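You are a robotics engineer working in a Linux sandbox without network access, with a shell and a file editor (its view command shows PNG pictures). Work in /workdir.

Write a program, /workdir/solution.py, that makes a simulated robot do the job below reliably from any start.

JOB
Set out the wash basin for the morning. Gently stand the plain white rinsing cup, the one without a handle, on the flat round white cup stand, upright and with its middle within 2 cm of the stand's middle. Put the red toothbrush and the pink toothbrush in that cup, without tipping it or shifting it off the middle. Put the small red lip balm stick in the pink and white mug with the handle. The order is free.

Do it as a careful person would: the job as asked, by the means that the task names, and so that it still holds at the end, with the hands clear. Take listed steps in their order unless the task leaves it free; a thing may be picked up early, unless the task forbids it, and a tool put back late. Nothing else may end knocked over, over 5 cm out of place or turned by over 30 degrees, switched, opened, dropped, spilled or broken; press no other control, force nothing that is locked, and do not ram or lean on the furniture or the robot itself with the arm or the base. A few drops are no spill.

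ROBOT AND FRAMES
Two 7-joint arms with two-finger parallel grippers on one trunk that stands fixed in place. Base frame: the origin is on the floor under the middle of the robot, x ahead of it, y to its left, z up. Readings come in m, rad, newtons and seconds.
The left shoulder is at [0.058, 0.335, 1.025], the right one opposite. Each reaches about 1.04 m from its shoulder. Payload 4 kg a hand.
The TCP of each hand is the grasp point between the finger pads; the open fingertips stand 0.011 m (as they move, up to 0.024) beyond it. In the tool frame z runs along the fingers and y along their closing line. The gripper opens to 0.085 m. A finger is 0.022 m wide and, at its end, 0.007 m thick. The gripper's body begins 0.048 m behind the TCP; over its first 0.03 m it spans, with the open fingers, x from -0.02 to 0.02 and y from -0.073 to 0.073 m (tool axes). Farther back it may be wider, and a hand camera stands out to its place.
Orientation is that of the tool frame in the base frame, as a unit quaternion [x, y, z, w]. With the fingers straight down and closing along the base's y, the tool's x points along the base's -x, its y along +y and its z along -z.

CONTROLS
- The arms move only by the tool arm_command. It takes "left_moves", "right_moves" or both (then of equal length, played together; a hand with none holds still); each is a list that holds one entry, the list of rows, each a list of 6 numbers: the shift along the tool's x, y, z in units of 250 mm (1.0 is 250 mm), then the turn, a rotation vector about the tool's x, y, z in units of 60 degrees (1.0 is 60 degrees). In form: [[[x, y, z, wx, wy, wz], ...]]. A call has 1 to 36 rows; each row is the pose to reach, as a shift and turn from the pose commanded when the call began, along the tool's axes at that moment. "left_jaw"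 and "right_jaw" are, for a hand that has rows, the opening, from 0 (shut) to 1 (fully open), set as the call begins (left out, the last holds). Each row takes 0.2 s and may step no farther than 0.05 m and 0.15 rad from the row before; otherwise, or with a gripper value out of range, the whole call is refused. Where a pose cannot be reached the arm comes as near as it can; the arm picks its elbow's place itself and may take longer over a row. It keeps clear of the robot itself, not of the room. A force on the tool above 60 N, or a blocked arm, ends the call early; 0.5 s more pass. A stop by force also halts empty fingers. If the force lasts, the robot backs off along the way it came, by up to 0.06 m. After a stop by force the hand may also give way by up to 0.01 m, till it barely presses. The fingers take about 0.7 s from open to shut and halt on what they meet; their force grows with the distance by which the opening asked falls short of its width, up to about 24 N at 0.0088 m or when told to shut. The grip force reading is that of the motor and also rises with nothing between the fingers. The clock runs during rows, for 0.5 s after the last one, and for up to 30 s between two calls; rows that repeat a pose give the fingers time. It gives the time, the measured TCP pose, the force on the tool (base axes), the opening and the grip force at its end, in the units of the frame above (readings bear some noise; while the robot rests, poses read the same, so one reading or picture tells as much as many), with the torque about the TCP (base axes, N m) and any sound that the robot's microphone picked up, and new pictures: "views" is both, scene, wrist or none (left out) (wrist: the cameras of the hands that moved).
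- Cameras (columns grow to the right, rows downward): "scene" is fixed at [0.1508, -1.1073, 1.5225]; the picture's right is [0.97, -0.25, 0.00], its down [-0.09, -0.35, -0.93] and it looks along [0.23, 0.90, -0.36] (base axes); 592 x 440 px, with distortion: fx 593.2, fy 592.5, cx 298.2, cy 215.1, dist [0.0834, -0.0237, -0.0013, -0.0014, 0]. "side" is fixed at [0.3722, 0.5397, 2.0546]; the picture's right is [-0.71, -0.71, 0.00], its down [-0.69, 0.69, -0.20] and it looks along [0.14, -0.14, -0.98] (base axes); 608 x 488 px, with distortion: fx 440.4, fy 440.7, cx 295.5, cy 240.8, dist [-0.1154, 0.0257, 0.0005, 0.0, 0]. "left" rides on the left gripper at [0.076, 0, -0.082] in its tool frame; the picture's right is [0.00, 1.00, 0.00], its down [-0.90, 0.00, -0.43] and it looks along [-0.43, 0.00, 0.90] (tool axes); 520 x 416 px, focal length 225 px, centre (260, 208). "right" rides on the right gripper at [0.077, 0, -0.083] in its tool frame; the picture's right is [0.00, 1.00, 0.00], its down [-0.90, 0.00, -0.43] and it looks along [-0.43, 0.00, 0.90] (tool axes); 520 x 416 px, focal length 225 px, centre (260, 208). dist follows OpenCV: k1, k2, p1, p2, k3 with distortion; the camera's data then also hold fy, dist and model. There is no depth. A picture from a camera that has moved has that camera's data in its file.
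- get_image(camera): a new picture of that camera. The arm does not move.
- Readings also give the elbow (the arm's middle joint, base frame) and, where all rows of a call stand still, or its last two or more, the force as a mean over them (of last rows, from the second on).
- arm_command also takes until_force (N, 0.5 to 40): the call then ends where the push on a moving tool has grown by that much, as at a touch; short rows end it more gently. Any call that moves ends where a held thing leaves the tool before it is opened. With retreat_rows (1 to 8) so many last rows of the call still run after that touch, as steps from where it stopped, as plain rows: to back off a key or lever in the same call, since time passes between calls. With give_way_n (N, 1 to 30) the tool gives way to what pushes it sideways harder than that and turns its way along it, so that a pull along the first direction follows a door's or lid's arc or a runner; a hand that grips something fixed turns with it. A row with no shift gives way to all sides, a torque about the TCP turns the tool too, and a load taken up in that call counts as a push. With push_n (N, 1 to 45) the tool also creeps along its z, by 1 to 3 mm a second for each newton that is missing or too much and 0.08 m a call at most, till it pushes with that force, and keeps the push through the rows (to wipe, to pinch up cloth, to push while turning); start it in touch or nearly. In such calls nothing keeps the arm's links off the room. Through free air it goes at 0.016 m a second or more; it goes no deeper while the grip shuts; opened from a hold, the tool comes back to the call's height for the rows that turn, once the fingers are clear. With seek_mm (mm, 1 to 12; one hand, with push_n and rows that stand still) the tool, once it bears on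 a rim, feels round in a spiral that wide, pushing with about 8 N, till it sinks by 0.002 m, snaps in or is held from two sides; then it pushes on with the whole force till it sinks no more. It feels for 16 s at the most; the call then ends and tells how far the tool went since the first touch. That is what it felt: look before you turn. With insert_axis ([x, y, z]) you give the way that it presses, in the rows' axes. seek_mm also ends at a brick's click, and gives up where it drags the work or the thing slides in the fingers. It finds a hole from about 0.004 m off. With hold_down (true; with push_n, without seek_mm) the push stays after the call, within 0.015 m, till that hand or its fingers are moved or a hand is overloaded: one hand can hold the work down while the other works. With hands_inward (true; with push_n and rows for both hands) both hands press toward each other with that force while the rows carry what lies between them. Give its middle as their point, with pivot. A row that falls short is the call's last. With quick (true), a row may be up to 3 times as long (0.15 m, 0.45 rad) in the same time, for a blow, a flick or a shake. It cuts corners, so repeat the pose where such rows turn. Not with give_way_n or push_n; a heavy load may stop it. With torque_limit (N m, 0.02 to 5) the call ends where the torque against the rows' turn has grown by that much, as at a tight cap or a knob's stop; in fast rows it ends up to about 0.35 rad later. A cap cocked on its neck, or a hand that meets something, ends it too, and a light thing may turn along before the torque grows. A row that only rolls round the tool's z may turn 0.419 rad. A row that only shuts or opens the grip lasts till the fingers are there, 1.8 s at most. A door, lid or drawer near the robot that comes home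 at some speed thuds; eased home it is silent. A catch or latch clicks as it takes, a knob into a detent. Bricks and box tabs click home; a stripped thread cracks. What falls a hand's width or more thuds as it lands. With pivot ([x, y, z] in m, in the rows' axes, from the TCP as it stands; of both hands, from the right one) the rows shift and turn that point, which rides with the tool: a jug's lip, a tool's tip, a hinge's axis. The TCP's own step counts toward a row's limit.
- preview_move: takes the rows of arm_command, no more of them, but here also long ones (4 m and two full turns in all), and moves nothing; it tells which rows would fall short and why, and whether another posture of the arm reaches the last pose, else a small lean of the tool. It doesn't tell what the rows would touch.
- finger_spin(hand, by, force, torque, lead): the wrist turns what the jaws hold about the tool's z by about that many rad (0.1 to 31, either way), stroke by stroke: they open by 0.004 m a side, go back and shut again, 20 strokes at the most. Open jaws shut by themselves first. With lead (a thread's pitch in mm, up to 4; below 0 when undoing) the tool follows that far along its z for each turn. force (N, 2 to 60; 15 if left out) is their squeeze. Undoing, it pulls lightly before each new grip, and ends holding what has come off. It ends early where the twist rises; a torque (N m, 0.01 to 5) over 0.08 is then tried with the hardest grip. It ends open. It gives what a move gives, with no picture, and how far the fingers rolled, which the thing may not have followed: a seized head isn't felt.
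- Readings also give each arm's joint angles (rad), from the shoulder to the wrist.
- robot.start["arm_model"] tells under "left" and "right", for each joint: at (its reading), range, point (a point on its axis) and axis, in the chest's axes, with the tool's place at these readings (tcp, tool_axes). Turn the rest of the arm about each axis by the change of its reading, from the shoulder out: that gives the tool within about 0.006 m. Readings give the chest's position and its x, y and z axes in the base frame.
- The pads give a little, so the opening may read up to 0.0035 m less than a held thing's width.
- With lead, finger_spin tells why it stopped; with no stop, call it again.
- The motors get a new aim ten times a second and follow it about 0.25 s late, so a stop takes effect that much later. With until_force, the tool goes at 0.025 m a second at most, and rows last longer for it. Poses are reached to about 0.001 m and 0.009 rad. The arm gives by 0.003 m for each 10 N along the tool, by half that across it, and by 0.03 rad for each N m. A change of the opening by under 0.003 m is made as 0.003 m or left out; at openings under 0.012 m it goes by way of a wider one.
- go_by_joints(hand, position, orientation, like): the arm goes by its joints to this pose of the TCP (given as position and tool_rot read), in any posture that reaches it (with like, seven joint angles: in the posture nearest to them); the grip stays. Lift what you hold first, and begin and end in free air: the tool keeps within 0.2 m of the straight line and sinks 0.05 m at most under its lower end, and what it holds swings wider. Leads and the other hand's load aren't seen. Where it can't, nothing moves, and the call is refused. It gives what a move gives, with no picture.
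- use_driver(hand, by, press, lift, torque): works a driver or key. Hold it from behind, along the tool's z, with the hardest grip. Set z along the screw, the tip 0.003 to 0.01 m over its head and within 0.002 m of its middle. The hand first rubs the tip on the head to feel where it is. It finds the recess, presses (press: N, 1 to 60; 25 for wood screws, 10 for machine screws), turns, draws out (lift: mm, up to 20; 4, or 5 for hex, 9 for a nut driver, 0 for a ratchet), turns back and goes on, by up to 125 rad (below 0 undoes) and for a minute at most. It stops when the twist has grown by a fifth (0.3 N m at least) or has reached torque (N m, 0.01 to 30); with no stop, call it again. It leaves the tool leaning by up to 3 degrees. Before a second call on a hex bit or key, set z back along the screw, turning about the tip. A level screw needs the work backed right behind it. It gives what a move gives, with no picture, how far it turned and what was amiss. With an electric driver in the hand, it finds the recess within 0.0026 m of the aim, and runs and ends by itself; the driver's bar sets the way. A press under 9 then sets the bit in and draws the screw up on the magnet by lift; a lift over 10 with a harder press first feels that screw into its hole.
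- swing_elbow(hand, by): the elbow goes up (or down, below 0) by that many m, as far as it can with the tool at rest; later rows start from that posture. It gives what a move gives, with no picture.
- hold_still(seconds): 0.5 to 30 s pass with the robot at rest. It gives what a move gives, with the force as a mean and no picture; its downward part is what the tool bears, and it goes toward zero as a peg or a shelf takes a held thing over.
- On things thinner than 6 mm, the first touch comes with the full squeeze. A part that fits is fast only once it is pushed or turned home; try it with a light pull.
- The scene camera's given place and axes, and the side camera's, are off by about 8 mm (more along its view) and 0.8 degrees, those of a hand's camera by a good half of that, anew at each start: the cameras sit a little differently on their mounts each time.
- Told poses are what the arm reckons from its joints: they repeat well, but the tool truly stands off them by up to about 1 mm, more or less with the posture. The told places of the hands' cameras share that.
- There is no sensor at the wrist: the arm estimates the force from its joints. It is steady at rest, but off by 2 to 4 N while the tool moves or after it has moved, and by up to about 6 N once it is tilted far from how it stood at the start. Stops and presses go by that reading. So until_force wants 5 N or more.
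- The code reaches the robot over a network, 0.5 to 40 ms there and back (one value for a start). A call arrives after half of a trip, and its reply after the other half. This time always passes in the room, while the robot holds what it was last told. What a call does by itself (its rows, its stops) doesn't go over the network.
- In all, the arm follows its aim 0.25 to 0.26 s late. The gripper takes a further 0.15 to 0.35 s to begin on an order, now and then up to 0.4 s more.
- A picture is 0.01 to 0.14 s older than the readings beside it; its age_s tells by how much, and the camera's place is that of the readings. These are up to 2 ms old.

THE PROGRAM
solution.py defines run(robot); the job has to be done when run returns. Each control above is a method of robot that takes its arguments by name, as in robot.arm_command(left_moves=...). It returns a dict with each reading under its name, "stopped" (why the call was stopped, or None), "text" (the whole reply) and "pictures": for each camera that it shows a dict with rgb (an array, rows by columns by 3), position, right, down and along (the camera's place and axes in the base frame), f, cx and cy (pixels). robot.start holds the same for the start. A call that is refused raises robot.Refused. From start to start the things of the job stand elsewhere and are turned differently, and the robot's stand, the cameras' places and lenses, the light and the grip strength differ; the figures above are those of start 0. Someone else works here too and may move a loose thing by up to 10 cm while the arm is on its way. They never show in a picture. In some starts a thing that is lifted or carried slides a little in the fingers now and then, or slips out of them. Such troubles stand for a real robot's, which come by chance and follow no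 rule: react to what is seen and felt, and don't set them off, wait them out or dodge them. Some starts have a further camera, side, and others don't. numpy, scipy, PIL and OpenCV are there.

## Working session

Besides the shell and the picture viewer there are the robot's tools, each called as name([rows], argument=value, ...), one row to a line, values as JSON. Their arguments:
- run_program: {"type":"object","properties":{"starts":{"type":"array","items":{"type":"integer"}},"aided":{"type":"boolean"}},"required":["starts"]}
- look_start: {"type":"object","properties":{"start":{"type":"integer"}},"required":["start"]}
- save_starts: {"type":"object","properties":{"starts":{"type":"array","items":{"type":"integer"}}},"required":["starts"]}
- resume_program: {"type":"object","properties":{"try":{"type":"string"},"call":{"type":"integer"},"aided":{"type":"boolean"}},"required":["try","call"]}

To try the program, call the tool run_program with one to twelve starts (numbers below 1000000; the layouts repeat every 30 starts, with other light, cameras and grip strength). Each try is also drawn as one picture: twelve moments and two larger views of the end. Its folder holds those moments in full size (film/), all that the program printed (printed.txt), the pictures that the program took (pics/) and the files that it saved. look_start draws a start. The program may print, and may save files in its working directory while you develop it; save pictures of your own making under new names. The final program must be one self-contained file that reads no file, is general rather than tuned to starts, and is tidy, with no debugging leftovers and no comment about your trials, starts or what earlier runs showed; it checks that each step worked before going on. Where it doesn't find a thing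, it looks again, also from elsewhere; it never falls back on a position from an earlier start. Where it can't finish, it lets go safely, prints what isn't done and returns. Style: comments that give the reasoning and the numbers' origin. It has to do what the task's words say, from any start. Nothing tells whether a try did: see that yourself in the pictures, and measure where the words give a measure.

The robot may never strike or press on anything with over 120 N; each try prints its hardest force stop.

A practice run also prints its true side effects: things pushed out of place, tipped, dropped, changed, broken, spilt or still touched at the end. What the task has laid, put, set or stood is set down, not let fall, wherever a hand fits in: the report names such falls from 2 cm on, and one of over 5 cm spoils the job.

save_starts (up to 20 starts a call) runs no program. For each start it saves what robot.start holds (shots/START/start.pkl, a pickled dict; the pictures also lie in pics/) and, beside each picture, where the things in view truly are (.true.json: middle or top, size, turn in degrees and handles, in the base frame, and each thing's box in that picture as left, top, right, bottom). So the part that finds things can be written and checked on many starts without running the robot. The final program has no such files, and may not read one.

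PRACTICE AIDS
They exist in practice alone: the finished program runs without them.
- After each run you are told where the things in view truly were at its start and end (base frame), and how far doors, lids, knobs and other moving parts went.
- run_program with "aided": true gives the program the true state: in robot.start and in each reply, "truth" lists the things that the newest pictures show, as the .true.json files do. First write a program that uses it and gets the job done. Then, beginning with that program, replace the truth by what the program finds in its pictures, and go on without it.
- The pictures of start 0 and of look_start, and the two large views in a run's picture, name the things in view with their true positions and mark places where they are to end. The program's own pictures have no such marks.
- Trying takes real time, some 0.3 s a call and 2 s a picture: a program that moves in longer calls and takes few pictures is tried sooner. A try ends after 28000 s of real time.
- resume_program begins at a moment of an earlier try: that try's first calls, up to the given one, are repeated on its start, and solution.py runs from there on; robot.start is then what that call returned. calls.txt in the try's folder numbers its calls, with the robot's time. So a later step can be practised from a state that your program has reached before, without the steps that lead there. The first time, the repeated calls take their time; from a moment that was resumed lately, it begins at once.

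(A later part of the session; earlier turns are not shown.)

View /workdir/v/a.png

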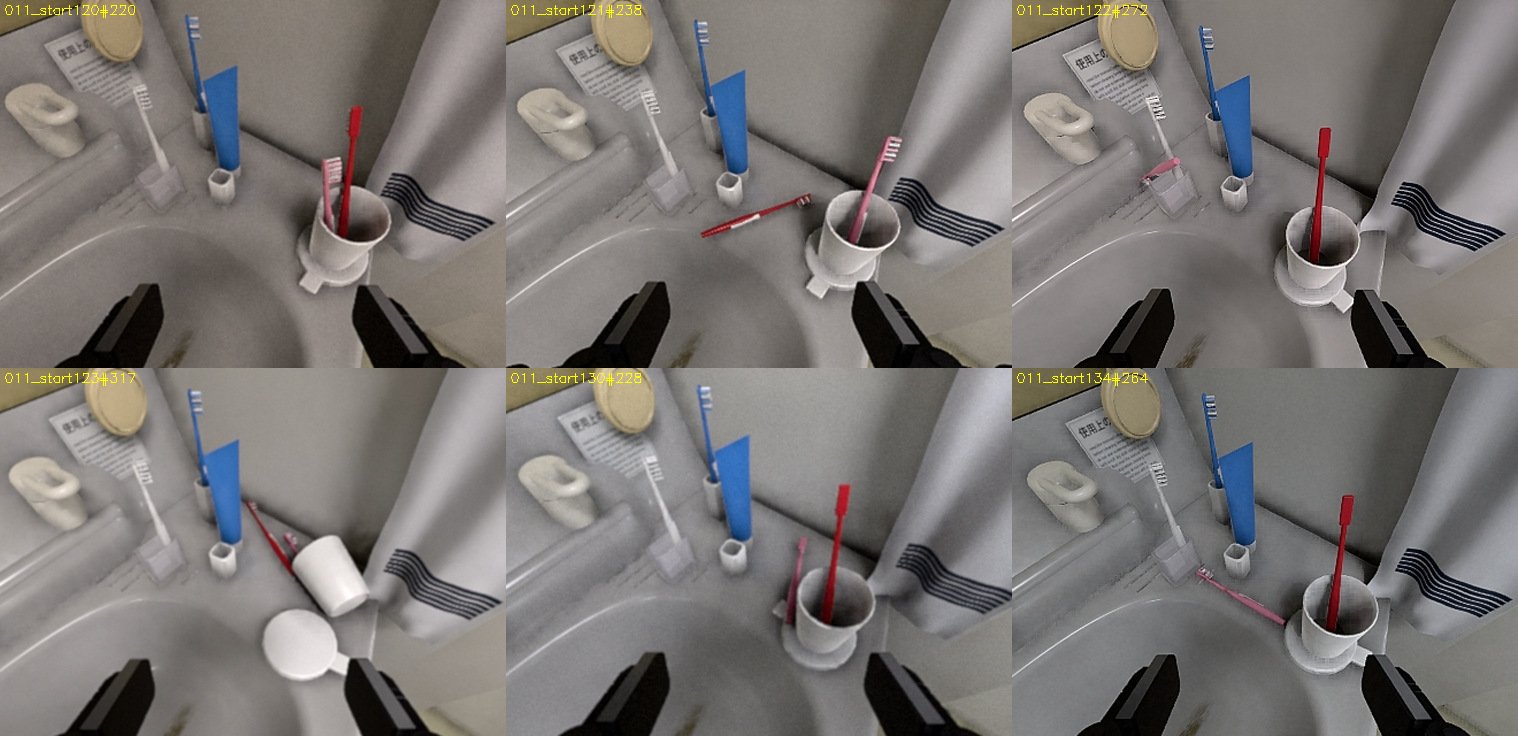

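```bash
cd /workdir && ls && wc -l src/*.py && cat build.sh && cat src/a_geom.py
```

```text
__pycache__
ba.py
build.sh
common.py
crop.py
dev
grid.py
lm.py
logs.py
m1.py
m2.py
mont.py
mounts.pkl
old
ortho.py
ov.py
pics
runs
shots
solution.py
src
start0
tab.py
tri.py
v
  288 src/a_geom.py
  284 src/b_arm.py
  421 src/c_see.py
  386 src/d_job.py
 1379 total
#!/bin/bash
# build.sh [extra dev files]: solution.py = the src parts (+ extras)
cd /workdir; cat src/[a-z]_*.py "$@" > solution.py; python3 -m py_compile solution.py && wc -l solution.py
"""Sets out the wash basin: cup on its stand, two toothbrushes in it, lip balm in the mug.

The program finds the basin in the pictures and works in the basin's frame: origin on the
floor under the middle of the bowl, x towards the mirror, y to the left, z up, in metres.
Each step starts from a fresh look and ends with one, so a thing that was moved or has
slipped is simply taken up again from where it is seen.
"""
import copy
from collections import Counter
from contextlib import suppress
from dataclasses import dataclass, replace

import cv2
import numpy as np
from scipy import ndimage
from scipy.spatial.transform import Rotation

UP = np.array([0.0, 0.0, 1.0])


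class Setback(Exception):
    """A step did not go as planned and may be tried anew."""


# ---------------------------------------------------------------- poses

def unit(v):
    v = np.asarray(v, float)
    return v / np.maximum(np.linalg.norm(v, axis=-1, keepdims=True), 1e-12)


def turn(rotation_vector):
    v = np.asarray(rotation_vector, float)
    return Rotation.from_rotvec(v.reshape(-1, 3)).as_matrix().reshape(v.shape[:-1] + (3, 3))


def turn_of(matrix):
    return Rotation.from_matrix(matrix.reshape(-1, 3, 3)).as_rotvec().reshape(matrix.shape[:-1])


def turn_between(a, b):
    """The least turn that brings direction a to direction b."""
    axis = np.cross(a, b)
    angle = np.arctan2(np.linalg.norm(axis, axis=-1), np.sum(a * b, axis=-1))
    return turn(unit(axis) * angle[..., None])


def make_pose(position, axes=np.eye(3)):
    """4 x 4 pose(s); like the other helpers it takes whole arrays of them."""
    position = np.asarray(position, float)
    pose = np.zeros(np.broadcast_shapes(position.shape[:-1], axes.shape[:-2]) + (4, 4))
    pose[..., :3, :3], pose[..., :3, 3], pose[..., 3, 3] = axes, position, 1.0
    return pose


def carry(pose, points):
    """Points (n, 3) given in a pose's axes, seen from outside: (..., n, 3)."""
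    return np.asarray(points) @ np.swapaxes(pose[..., :3, :3], -1, -2) + pose[..., None, :3, 3]


def shifted(pose, by):
    return make_pose(pose[..., :3, 3] + by, pose[..., :3, :3])


def backed(pose, distance):
    """The tool drawn back along its fingers."""
    return shifted(pose, -distance * pose[..., :3, 2])


def between(a, b, shares):
    """Poses on the straight way from a to b: (..., len(shares), 4, 4)."""
    shares = np.asarray(shares, float)[:, None]
    a, b = a[..., None, :, :], b[..., None, :, :]
    swing = turn_of(np.swapaxes(a[..., :3, :3], -1, -2) @ b[..., :3, :3])
    return make_pose(a[..., :3, 3] + shares * (b - a)[..., :3, 3], a[..., :3, :3] @ turn(shares * swing))


def level(heading):
    """The level direction with this heading (degrees from x)."""
    heading = np.radians(heading)
    return np.stack([np.cos(heading), np.sin(heading), 0 * heading], -1)


def heading_of(direction):
    return np.degrees(np.arctan2(direction[..., 1], direction[..., 0]))


def aim(heading, pitch):
    """Tool axes with the fingers pitched down by so many degrees, jaws level, camera on top."""
    ahead, pitch = level(heading), np.radians(np.asarray(pitch, float))[..., None]
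    z = ahead * np.cos(pitch) - UP * np.sin(pitch)
    x = ahead * np.sin(pitch) + UP * np.cos(pitch)
    return np.stack([x, np.cross(z, x), z], -1)


def combinations(*values):
    return [grid.ravel() for grid in np.meshgrid(*values, indexing='ij')]


# ---------------------------------------------------------------- shapes
# A shape is a function that tells how far points are from it.

def box(x, y, z):
    low, high = np.array([x, y, z], float).T

    def distance(p):
        out = np.maximum(low - p, p - high)
        return np.linalg.norm(np.maximum(out, 0), axis=-1) + np.minimum(out.max(-1), 0)
    return distance


def rod(a, b, radius):
    a, along = np.asarray(a, float), np.subtract(b, a)

    def distance(p):
        share = np.clip((p - a) @ along / (along @ along), 0, 1)
        return np.linalg.norm(p - a - share[..., None] * along, axis=-1) - radius
    return distance


def turned_shape(foot, axis, profile, wall):
    """A hollow round thing, from its wall's line as (radius, height) points."""
    pieces = [rod(a, b, wall / 2) for a, b in zip(profile, profile[1:])]

    def distance(p):
        height = (p - foot) @ axis
        radius = np.linalg.norm(p - foot - height[..., None] * axis, axis=-1)
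        return np.min([piece(np.stack([radius, height], -1)) for piece in pieces], axis=0)
    return distance


def clearance(centres, radii, shapes):
    """The least gap between a set of balls (..., n, 3) and the shapes."""
    return np.min([(shape(centres) - radii).min(-1) for shape in shapes], axis=0)


# ---------------------------------------------------------------- the basin and what is round it
# Measured by triangulation with the hand camera; counter, bowl and wall also by touch.

COUNTER = 0.790
BOWL_FLOOR = 0.643


def bowl_share(p):
    """0 in the middle of the bowl, 1 on its rim, a rounded oblong of 0.38 by 0.58 m."""
    return np.cbrt(np.abs(p[..., 0] / 0.192) ** 3 + np.abs(p[..., 1] / 0.288) ** 3)


def surface_height(p):
    """The bowl's floor is flat over its inner 55 % and then curves up to the counter."""
    return BOWL_FLOOR + (COUNTER - BOWL_FLOOR) * np.clip((bowl_share(p) - 0.55) / 0.45, 0, 1) ** 2.2


def front_edge(y):
    """The counter's front bows out towards the user."""
    return -0.238 + np.interp(np.abs(y), [0, 0.1, 0.2, 0.3, 0.4, 0.5], [0, 0.007, 0.027, 0.057, 0.09, 0.123])


def on_basin(p, margin=0.0):
    x, y = p[..., 0], p[..., 1]
    return (x > front_edge(y) + margin) & (x < 0.26 - margin) & (np.abs(y) < 0.5 - margin)


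def basin_top(p):
    """Height over the counter or bowl; on the bowl's steep wall the true gap is about half of it."""
    share = bowl_share(p)
    over = (p[..., 2] - surface_height(p)) * np.where((share > 0.7) & (share < 1), 0.55, 1.0)
    return np.maximum(over, front_edge(p[..., 1]) - p[..., 0])


def splashback(p):
    """It leans back by 30 degrees from the counter's rear edge."""
    return (0.25 - p[..., 0]) * 0.866 + (p[..., 2] - COUNTER) * 0.5


ROOM = [
    basin_top,
    splashback,
    box((0.31, 1), (-1, 1), (0, 3)),                     # back wall
    box((-0.37, 1), (-1, -0.501), (0, 3)),               # side wall
    box((-0.225, -0.082), (-0.6, -0.425), (0.74, 1.27)),  # hanging towel
    box((-0.26, -0.045), (-0.6, -0.435), (1.22, 1.45)),  # towel ring
    box((-0.50, 0.3), (0.522, 1.2), (0, 1.04)),          # washing machine
    box((-0.30, 0.1), (0.57, 1.2), (1.0, 1.13)),         # tissue box on it
    box((0.21, 1), (-1, 1), (1.10, 3)),                  # mirror cabinet
    box((0.16, 1), (0.26, 0.51), (1.11, 3)),             # its left door, which stands ajar
    box((0.225, 1), (-0.33, 0.06), (0, 0.875)),          # ledge of the tap
    rod((0.185, -0.064, 0.912), (0.28, -0.064, 0.92), 0.033),   # spout
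    rod((0.205, -0.268, 0.93), (0.28, -0.268, 0.91), 0.028),    # tap lever
    rod((0.263, 0.022, 0.86), (0.263, 0.022, 0.89), 0.015),     # drain knob
    rod((0.281, -0.392, 0.948), (0.29, -0.392, 1.0), 0.04),     # hanging sponge
    rod((0.079, -0.352, 0.79), (0.079, -0.352, 0.82), 0.017),   # the two toothbrush holders
    rod((0.144, -0.285, 0.79), (0.144, -0.285, 0.833), 0.02),
    # Keep-out zones for the toiletries that are no part of the job.
    rod((0.105, -0.398, 0.80), (0.105, -0.398, 0.89), 0.019),   # toothpaste tube
    box((0.097, 0.113), (-0.425, -0.371), (0.87, 0.946)),       # its flat end
    rod((0.171, -0.430, 0.80), (0.171, -0.430, 0.965), 0.012),  # blue toothbrush
    rod((0.143, -0.316, 0.80), (0.144, -0.317, 0.947), 0.007),  # white toothbrush
    box((0.162, 0.236), (0.225, 0.315), (0.7, 0.815)),          # soap
]


# ---------------------------------------------------------------- the things of the job

@dataclass(frozen=True)
class Kind:
    """Measures of a thing: length from foot to top, radius at the foot and at the top."""
    name: str
    length: float
    foot_radius: float
    top_radius: float
    floor: float = 0.0      # height of a vessel's inner floor; 0 for a solid thing


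CUP = Kind('rinsing cup', 0.085, 0.028, 0.0365, floor=0.004)
MUG = Kind('mug', 0.060, 0.028, 0.036, floor=0.004)
STAND = Kind('cup stand', 0.012, 0.046, 0.046)
RED = Kind('red toothbrush', 0.175, 0.006, 0.006)
PINK = Kind('pink toothbrush', 0.155, 0.006, 0.006)
BALM = Kind('lip balm', 0.068, 0.0085, 0.0085)
BRUSHES = (RED, PINK)
NECK = 0.049    # a brush is held this far from its top: the pads clear its 28 mm head, whose bristles would tip it


@dataclass
class Thing:
    """Every thing of the job is round or thin, so its foot and its axis tell how it lies."""
    kind: Kind
    foot: np.ndarray
    axis: np.ndarray

    def at(self, height):
        return self.foot + np.multiply.outer(height, self.axis)

    @property
    def top(self):
        return self.at(self.kind.length)

    @property
    def middle(self):
        return self.at(self.kind.length / 2)

    @property
    def tilt(self):
        return np.degrees(np.arccos(np.clip(self.axis[2], -1, 1)))

    @property
    def lies(self):
        return self.tilt > 55       # a brush in the cup leans by 32 degrees at most

    def moved(self, pose):
        return Thing(self.kind, carry(pose, [self.foot])[0], pose[:3, :3] @ self.axis)

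    def apart(self, other):
        return max(np.linalg.norm(self.foot - other.foot), np.linalg.norm(self.top - other.top))

    def holds(self, other):
        """Whether the other thing's lower part, 45 mm from its foot, is within this vessel."""
        offset = other.at(0.045) - self.foot
        height = offset @ self.axis
        slack = 0.012 * (other.kind in BRUSHES)     # its foot is hidden, and it would not stay standing outside
        return 0.02 < height < self.kind.length and np.linalg.norm(offset - height * self.axis) < self.kind.top_radius + slack

    def ring(self, height, radius, count=48):
        """Points round the axis, and the outward direction at each."""
        outward = level(np.arange(count) * 360 / count) @ turn_between(UP, self.axis).T
        return self.at(height) + radius * outward, outward

    def shape(self):
        kind = self.kind
        if kind.floor:
            profile = [(0, 0.003), (kind.foot_radius - 0.002, 0.003), (kind.top_radius - 0.002, kind.length - 0.002)]
            return turned_shape(self.foot, self.axis, profile, 0.004)
        if kind is STAND:
            return turned_shape(self.foot, self.axis, [(0, 0.006), (kind.top_radius - 0.006, 0.006)], kind.length)
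        radius = kind.top_radius
        return rod(self.at(radius / 2), self.at(kind.length - radius / 2), radius)

    def balls(self):
        """The thing as rows of x, y, z, radius, for when it rides in the hand."""
        kind = self.kind
        if kind.floor:
            rings = [self.ring(0.003 + share * (kind.length - 0.006), radius - 0.003, 16)[0] for share, radius
                     in zip((0, 0.5, 1), np.linspace(kind.foot_radius, kind.top_radius, 3))]
            return np.c_[np.vstack(rings), np.full(48, 0.003)]
        radius = kind.top_radius
        centres = self.at(np.arange(radius, kind.length, 0.012))
        return np.c_[centres, np.full(len(centres), radius)]
```

```bash
cd /workdir && cat src/b_arm.py
```

```text
# ---------------------------------------------------------------- the arms

FULL_OPENING = 0.085
UPPER_ARM, FOREARM, WRIST_TO_TCP = 0.421, 0.314, 0.310     # from the arm model's joint points
LINK_RADIUS = 0.055


def fingertip(opening):
    """How far the tips stand beyond the TCP: they swing on links of 57 mm (0.011 open, 0.024 shut)."""
    return np.sqrt(0.0572 ** 2 - (opening / 2 - 0.0048) ** 2) - 0.033


def hand_balls(opening):
    """Fingers, palm, camera and wrist as rows of x, y, z, radius in the tool's axes.

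    The measures come from the robot's description and from its pictures.
    """
    inner, tip = opening / 2, fingertip(opening)
    knuckle = np.array([inner + 0.008, tip - 0.048])
    heel = knuckle + (0.018, -0.007)
    crank = np.array([0.055, -0.067]) + np.array([0.007, -0.024]) * opening / FULL_OPENING
    links = [((inner + 0.0035, tip - 0.0035), (inner + 0.0035, tip - 0.034), 5, (-0.0075, 0, 0.0075), 0.0035),
             ((inner + 0.008, tip - 0.014), knuckle + (0.002, 0.008), 3, (0,), 0.007),
             (knuckle, (0.0127, -0.081), 5, (-0.013, 0, 0.013), 0.0065),
             (heel, crank, 5, (-0.007, 0.007), 0.007)]
    balls = [(x, side * y, z, radius) for a, b, count, xs, radius in links
             for y, z in np.linspace(a, b, count) for x in xs for side in (-1, 1)]
    balls += [(0, y, -0.056, 0.008) for y in (-0.009, 0, 0.009)]                          # palm plate
    balls += [(x, y, -0.086, 0.02) for x in (-0.017, 0.017) for y in (-0.02, 0.02)]       # palm
    balls += [(0, 0, -0.11, 0.04), (0, 0, -0.14, 0.043), (-0.047, 0, -0.107, 0.022)]      # body, plug
    balls += [(0, 0, z, 0.048) for z in (-0.18, -0.22, -0.26)] + [(0, 0, -WRIST_TO_TCP, 0.065)]
    balls += [(0.086, 0, -0.098, 0.026), (0.055, 0, -0.112, 0.016)]                       # camera, bracket
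    balls += [(0.058, y, -0.158, 0.02) for y in (-0.03, 0, 0.03)]                         # wrist housing
    return np.array(balls)


def euler_angles(axes):
    """The turns about z, y and z again that give these axes, the middle one positive."""
    return np.stack([np.arctan2(axes[..., 1, 2], axes[..., 0, 2]), np.arccos(np.clip(axes[..., 2, 2], -1, 1)),
                     np.arctan2(axes[..., 2, 1], -axes[..., 2, 0])], -1)


class Chain:
    """One arm's joints in the base frame, built from the robot's own arm model."""

    def __init__(self, start, name):
        model = start['arm_model'][name]
        chest = make_pose(start['chest position'], np.array(start['chest axes'], float).T)
        self.zero, self.stops = np.array(model['at']), np.array(model['range'])
        self.points = carry(chest, model['point'])
        self.axes = unit(np.array(model['axis']) @ chest[:3, :3].T)
        self.tool = chest @ make_pose(model['tcp'], Rotation.from_matrix(np.array(model['tool_axes']).T).as_matrix())
        self.senses = np.sign(self.forward(np.zeros(7))[2].sum(1))      # the two arms are mirror images

    def forward(self, angles):
        """The tool's pose, and a point and the axis of each joint."""
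        spins = turn(self.axes * (angles - self.zero)[..., None])
        links = make_pose(self.points - (spins @ self.points[:, :, None])[..., 0], spins)
        for joint in range(1, 7):
            links[..., joint, :, :] = links[..., joint - 1, :, :] @ links[..., joint, :, :]
        points = carry(links, self.points[:, None])[..., 0, :]
        return links[..., 6, :, :] @ self.tool, points, (links[..., :3, :3] @ self.axes[:, :, None])[..., 0]

    def room(self, angles):
        """How far the nearest joint is from its stop; below zero beyond it."""
        return np.minimum(angles - self.stops[:, 0], self.stops[:, 1] - angles).min(-1)

    def posture(self, poses, swivel):
        """Joint angles for tool poses, and the span from shoulder to wrist.

        The elbow is swung to the left of its highest place by the swivel. This is the ideal arm,
        with ball joints for shoulder and wrist; the real one differs by a centimetre.
        """
        reach = backed(poses, WRIST_TO_TCP)[..., :3, 3] - self.points[1]
        span, along = np.linalg.norm(reach, axis=-1, keepdims=True), unit(reach)
        ahead = np.minimum((UPPER_ARM ** 2 - FOREARM ** 2 + span ** 2) / (2 * span), UPPER_ARM - 1e-4)
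        upward = unit(UP - along[..., 2:] * along)
        outward = np.cos(swivel) * upward + np.sin(swivel) * np.cross(upward, along)
        elbow = ahead * along + np.sqrt(UPPER_ARM ** 2 - ahead ** 2) * outward
        upper, fore, hinge = unit(elbow), unit(reach - elbow), np.cross(outward, along)
        shoulder_axes, forearm_axes = (np.stack([np.cross(hinge, z), hinge, z], -1) for z in (upper, fore))
        wrist_axes = np.swapaxes(forearm_axes, -1, -2) @ (poses[..., :3, :3] * (-1, -1, 1))
        bend = np.arccos(np.clip(np.sum(upper * fore, axis=-1, keepdims=True), -1, 1))
        angles = self.senses * np.concatenate([euler_angles(shoulder_axes), bend, euler_angles(wrist_axes)], -1)
        flipped = (angles * (1, 1, 1, 1, 1, -1, 1) + np.pi * np.array([1, 1, 1, 1, 2, 1, 2])) % (2 * np.pi) - np.pi
        return np.where((self.room(flipped) > self.room(angles) + 0.1)[..., None], flipped, angles), span[..., 0]

    def solve(self, goal, angles):
        """The least change of the joints that reaches the goal, as the arm itself does; None if none."""
        for _ in range(60):
            pose, points, axes = self.forward(angles)
            miss = np.r_[goal[:3, 3] - pose[:3, 3], 0.3 * turn_of(goal[:3, :3] @ pose[:3, :3].T)]
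            if np.linalg.norm(miss) < 5e-4:
                return angles
            jacobian = np.vstack([np.cross(axes, pose[:3, 3] - points).T, 0.3 * axes.T])
            step = jacobian.T @ np.linalg.solve(jacobian @ jacobian.T + 1e-4 * np.eye(6), miss)
            angles = np.clip(angles + step * min(1, 0.3 / np.abs(step).max()), *self.stops.T)
        return None

    def follow(self, poses, angles):
        """The postures that the arm will take along a row of poses; None if it would fall short."""
        postures = []
        for pose in poses:
            angles = self.solve(pose, angles)
            if angles is None:
                return None
            postures.append(angles)
        return np.array(postures)


class Body:
    """The robot, its newest readings, and where it stands before the basin."""

    def __init__(self, robot):
        self.robot, self.readings = robot, robot.start
        self.base = np.eye(4)       # the base frame's pose in the basin frame

    def call(self, control, **arguments):
        self.readings = getattr(self.robot, control)(**arguments)
        return self.readings


class Hand:
    """One arm with its gripper, commanded in the basin frame."""

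    FREE, LADEN, NEAR, TOUCHING = 0.035, 0.018, 0.008, 0.0015      # metres a row of 0.2 s

    def __init__(self, body, name):
        self.body, self.name = body, name
        self.chain = Chain(body.robot.start, name)
        self.swivel = 0.0       # where the elbow is to be kept, see Chain.posture
        self.load = None        # the thing in hand, in the tool's axes

    def read(self, what):
        return np.array(self.body.readings[f'{self.name}_{what}'], float)

    @property
    def pose(self):
        return self.body.base @ make_pose(self.read('position'), Rotation.from_quat(self.read('tool_rot')).as_matrix())

    @property
    def opening(self):
        return float(np.clip(self.read('grip_width'), 0, FULL_OPENING))

    @property
    def shoulder(self):
        return carry(self.body.base, self.chain.points[1:2])[0]

    def balls(self):
        balls = hand_balls(self.opening)
        return np.vstack([balls, self.load.balls()]) if self.load else balls

    def in_base(self, poses):
        return np.linalg.inv(self.body.base) @ poses

    def links(self, angles):
        """The tool's pose, and points along upper arm and forearm."""
        tool, points, _ = self.chain.forward(angles)
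        shoulder, elbow, wrist = (points[..., joint, :] for joint in (1, 3, 5))
        line = np.concatenate([np.linspace(shoulder, elbow, 5, axis=-2)[..., 2:, :],
                               np.linspace(elbow, wrist, 5, axis=-2)[..., 1:, :]], axis=-2)
        return self.body.base @ tool, carry(self.body.base, line)

    def shapes(self):
        tool, line = self.links(self.read('joint angles'))
        corners = [self.shoulder, line[2], line[-1], tool[:3, 3]]
        return [rod(a, b, 0.08) for a, b in zip(corners, corners[1:])]

    def strain(self, poses):
        """A cost, in metres, for tool poses that the arm reaches badly or not at all."""
        angles, span = self.chain.posture(self.in_base(poses), self.swivel)
        short = np.maximum(span - 0.72, 0) + 0.3 * np.maximum(0.2 - self.chain.room(angles), 0)     # 0.735 m stretched
        crowding = np.maximum(0.03 - clearance(self.links(angles)[1], LINK_RADIUS, ROOM), 0)
        return 2 * short + crowding + 0.01 * np.maximum(1 - np.abs(angles[..., 5]) / 0.4, 0)     # a straight wrist may flip

    def steps(self, goals, step, start=None):
        """Poses a row apart that lead through the goals; a row turns by 0.14 rad at most."""
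        poses = [self.pose if start is None else start]
        for goal in goals:
            change = np.linalg.inv(poses[-1]) @ goal
            count = max(np.linalg.norm(change[:3, 3]) / step, np.linalg.norm(turn_of(change[:3, :3])) / min(6 * step, 0.14))
            poses.extend(between(poses[-1], goal, np.linspace(0, 1, int(count) + 2)[1:]))
        return np.array(poses[1:])

    def move(self, goals, step, opening=None, **options):
        """Goes straight through the goals. Tells why it stopped early, or None."""
        poses = self.steps(goals, step)
        for first in range(0, len(poses), 34):
            change = np.linalg.inv(self.pose) @ poses[first:first + 34]
            rows = np.c_[change[:, :3, 3] / 0.25, turn_of(change[:, :3, :3]) / np.radians(60)].tolist()
            if first + 34 >= len(poses):
                rows += 2 * rows[-1:]       # the arm follows 0.25 s late; let it come to rest
            arguments = {f'{self.name}_moves': [rows], **options}
            if opening is not None:
                arguments[f'{self.name}_jaw'] = float(np.clip(opening / FULL_OPENING, 0, 1))
            stopped = self.body.call('arm_command', **arguments)['stopped']
            if stopped:
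                return stopped
        return None

    def move_joints(self, postures):
        """Goes through postures so close together that the robot has no choice of the way."""
        for like in postures:
            tool = self.chain.forward(like)[0]
            try:
                reply = self.body.call('go_by_joints', hand=self.name, position=tool[:3, 3].tolist(), like=like.tolist(),
                                       orientation=Rotation.from_matrix(tool[:3, :3]).as_quat().tolist())
            except self.body.robot.Refused as refusal:
                return str(refusal)
            if reply['stopped'] or np.abs(self.read('joint angles') - like).max() > 0.4:
                return reply['stopped'] or 'the arm took another posture'
        return None

    def grip(self, opening):
        """Sets the opening with the arm at rest; the fingers may take 1.5 s in all."""
        self.body.call('arm_command', **{f'{self.name}_moves': [[[0.0] * 6] * 6],
                                         f'{self.name}_jaw': float(np.clip(opening / FULL_OPENING, 0, 1))})

    def detours(self, goal, balls, shapes, margin):
        """Lists of poses that end at the goal: the straight way, then ways by two via poses, best first."""
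        yield [goal]
        chance, count = np.random.default_rng(0), 150
        offsets = chance.normal(size=(count, 1, 3)) + 0.5 * chance.normal(size=(count, 2, 3))
        thirds = between(self.pose, goal, [1 / 3, 2 / 3])
        vias = shifted(thirds, offsets * np.linspace(0, 0.15, count)[:, None, None])
        corners = np.concatenate([np.tile(self.pose, (count, 1, 1, 1)), vias, np.tile(goal, (count, 1, 1, 1))], axis=1)
        ways = between(corners[:, :-1], corners[:, 1:], np.linspace(0, 1, 8)[1:]).reshape(count, -1, 4, 4)
        lacking = np.maximum(margin - clearance(carry(ways, balls[:, :3]), balls[:, 3], shapes), 0)
        lengths = np.linalg.norm(np.diff(corners[..., :3, 3], axis=1), axis=-1).sum(1)
        order = np.argsort(lengths + 30 * (lacking.mean(1) + lacking.max(1)))
        for choice in [*order[:24], *order[24::6]]:     # going by its joints, the arm may need a wide one
            yield list(corners[choice, 1:])

    def travel(self, goal, shapes, onward):
        """Goes round the shapes to the goal, fit to go on through the onward poses. Tells why not, or None.

        By rows the tool goes straight, but the posture drifts. So rows serve while the joints stay
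        off their stops and the elbow near its place; else the arm goes by its joints, which sets it right.
        """
        chain, now, balls, laden = self.chain, self.read('joint angles'), self.balls(), self.load is not None
        margin = 0.01 if laden else 0.03        # a load is kept low, so that it wouldn't fall far
        end = chain.solve(self.in_base(goal), chain.posture(self.in_base(goal), self.swivel)[0])
        if end is None:
            return 'out of reach'

        def gap(postures):
            tools, line = self.links(postures)
            return min(clearance(carry(tools, balls[:, :3]), balls[:, 3], shapes).min(),
                       clearance(line, LINK_RADIUS, shapes).min())

        def by_rows(corners):
            way = chain.follow(self.in_base(self.steps(corners, 0.015)), now)
            if way is None or chain.room(way).min() < min(0.1, chain.room(now) - 0.01):
                return -np.inf
            rest = chain.follow(self.in_base(self.steps([goal, *onward], 0.015, goal)), way[-1])
            if rest is None or chain.room(rest).min() < 0.15 or clearance(self.links(rest)[1], LINK_RADIUS, shapes).min() < 0.01:
                return -np.inf
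            return gap(way) if laden or np.abs(way[-1] - end)[[0, 2]].max() < 0.8 else -np.inf

        if gap(end[None]) < -0.003:
            return 'no room there'
        enough, plans = min(margin, gap(np.array([now, end]))) - 0.002, []
        for number, corners in enumerate(self.detours(goal, balls, shapes, margin)):
            plans.append((by_rows(corners), corners, None))
            if plans[-1][0] < enough and (not laden or number > 10):
                # Every other detour has the elbow up, where it is clear of everything.
                vias = chain.posture(self.in_base(np.array(corners)), self.swivel * (number % 2))[0][:-1]
                stations = np.clip([now, *vias, end], *(chain.stops + (0.03, -0.03)).T)
                plans.append((gap(joint_steps(stations, 0.04)), None, joint_steps(stations, 0.7)))
            if plans[-1][0] >= enough:
                break
        least, corners, postures = max(plans, key=lambda plan: plan[0])
        if least < min(0.002, enough):
            return 'no clear way'
        if corners is None:
            return self.move_joints(postures) or self.move([goal], self.LADEN)
        return self.move(corners, self.LADEN if laden else self.FREE)


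def joint_steps(stations, step):
    """Postures on the straight lines between these, no joint turning by more than the step."""
    return np.vstack([np.linspace(a, b, int(np.abs(b - a).max() / step) + 2)[1:] for a, b in zip(stations, stations[1:])])
```

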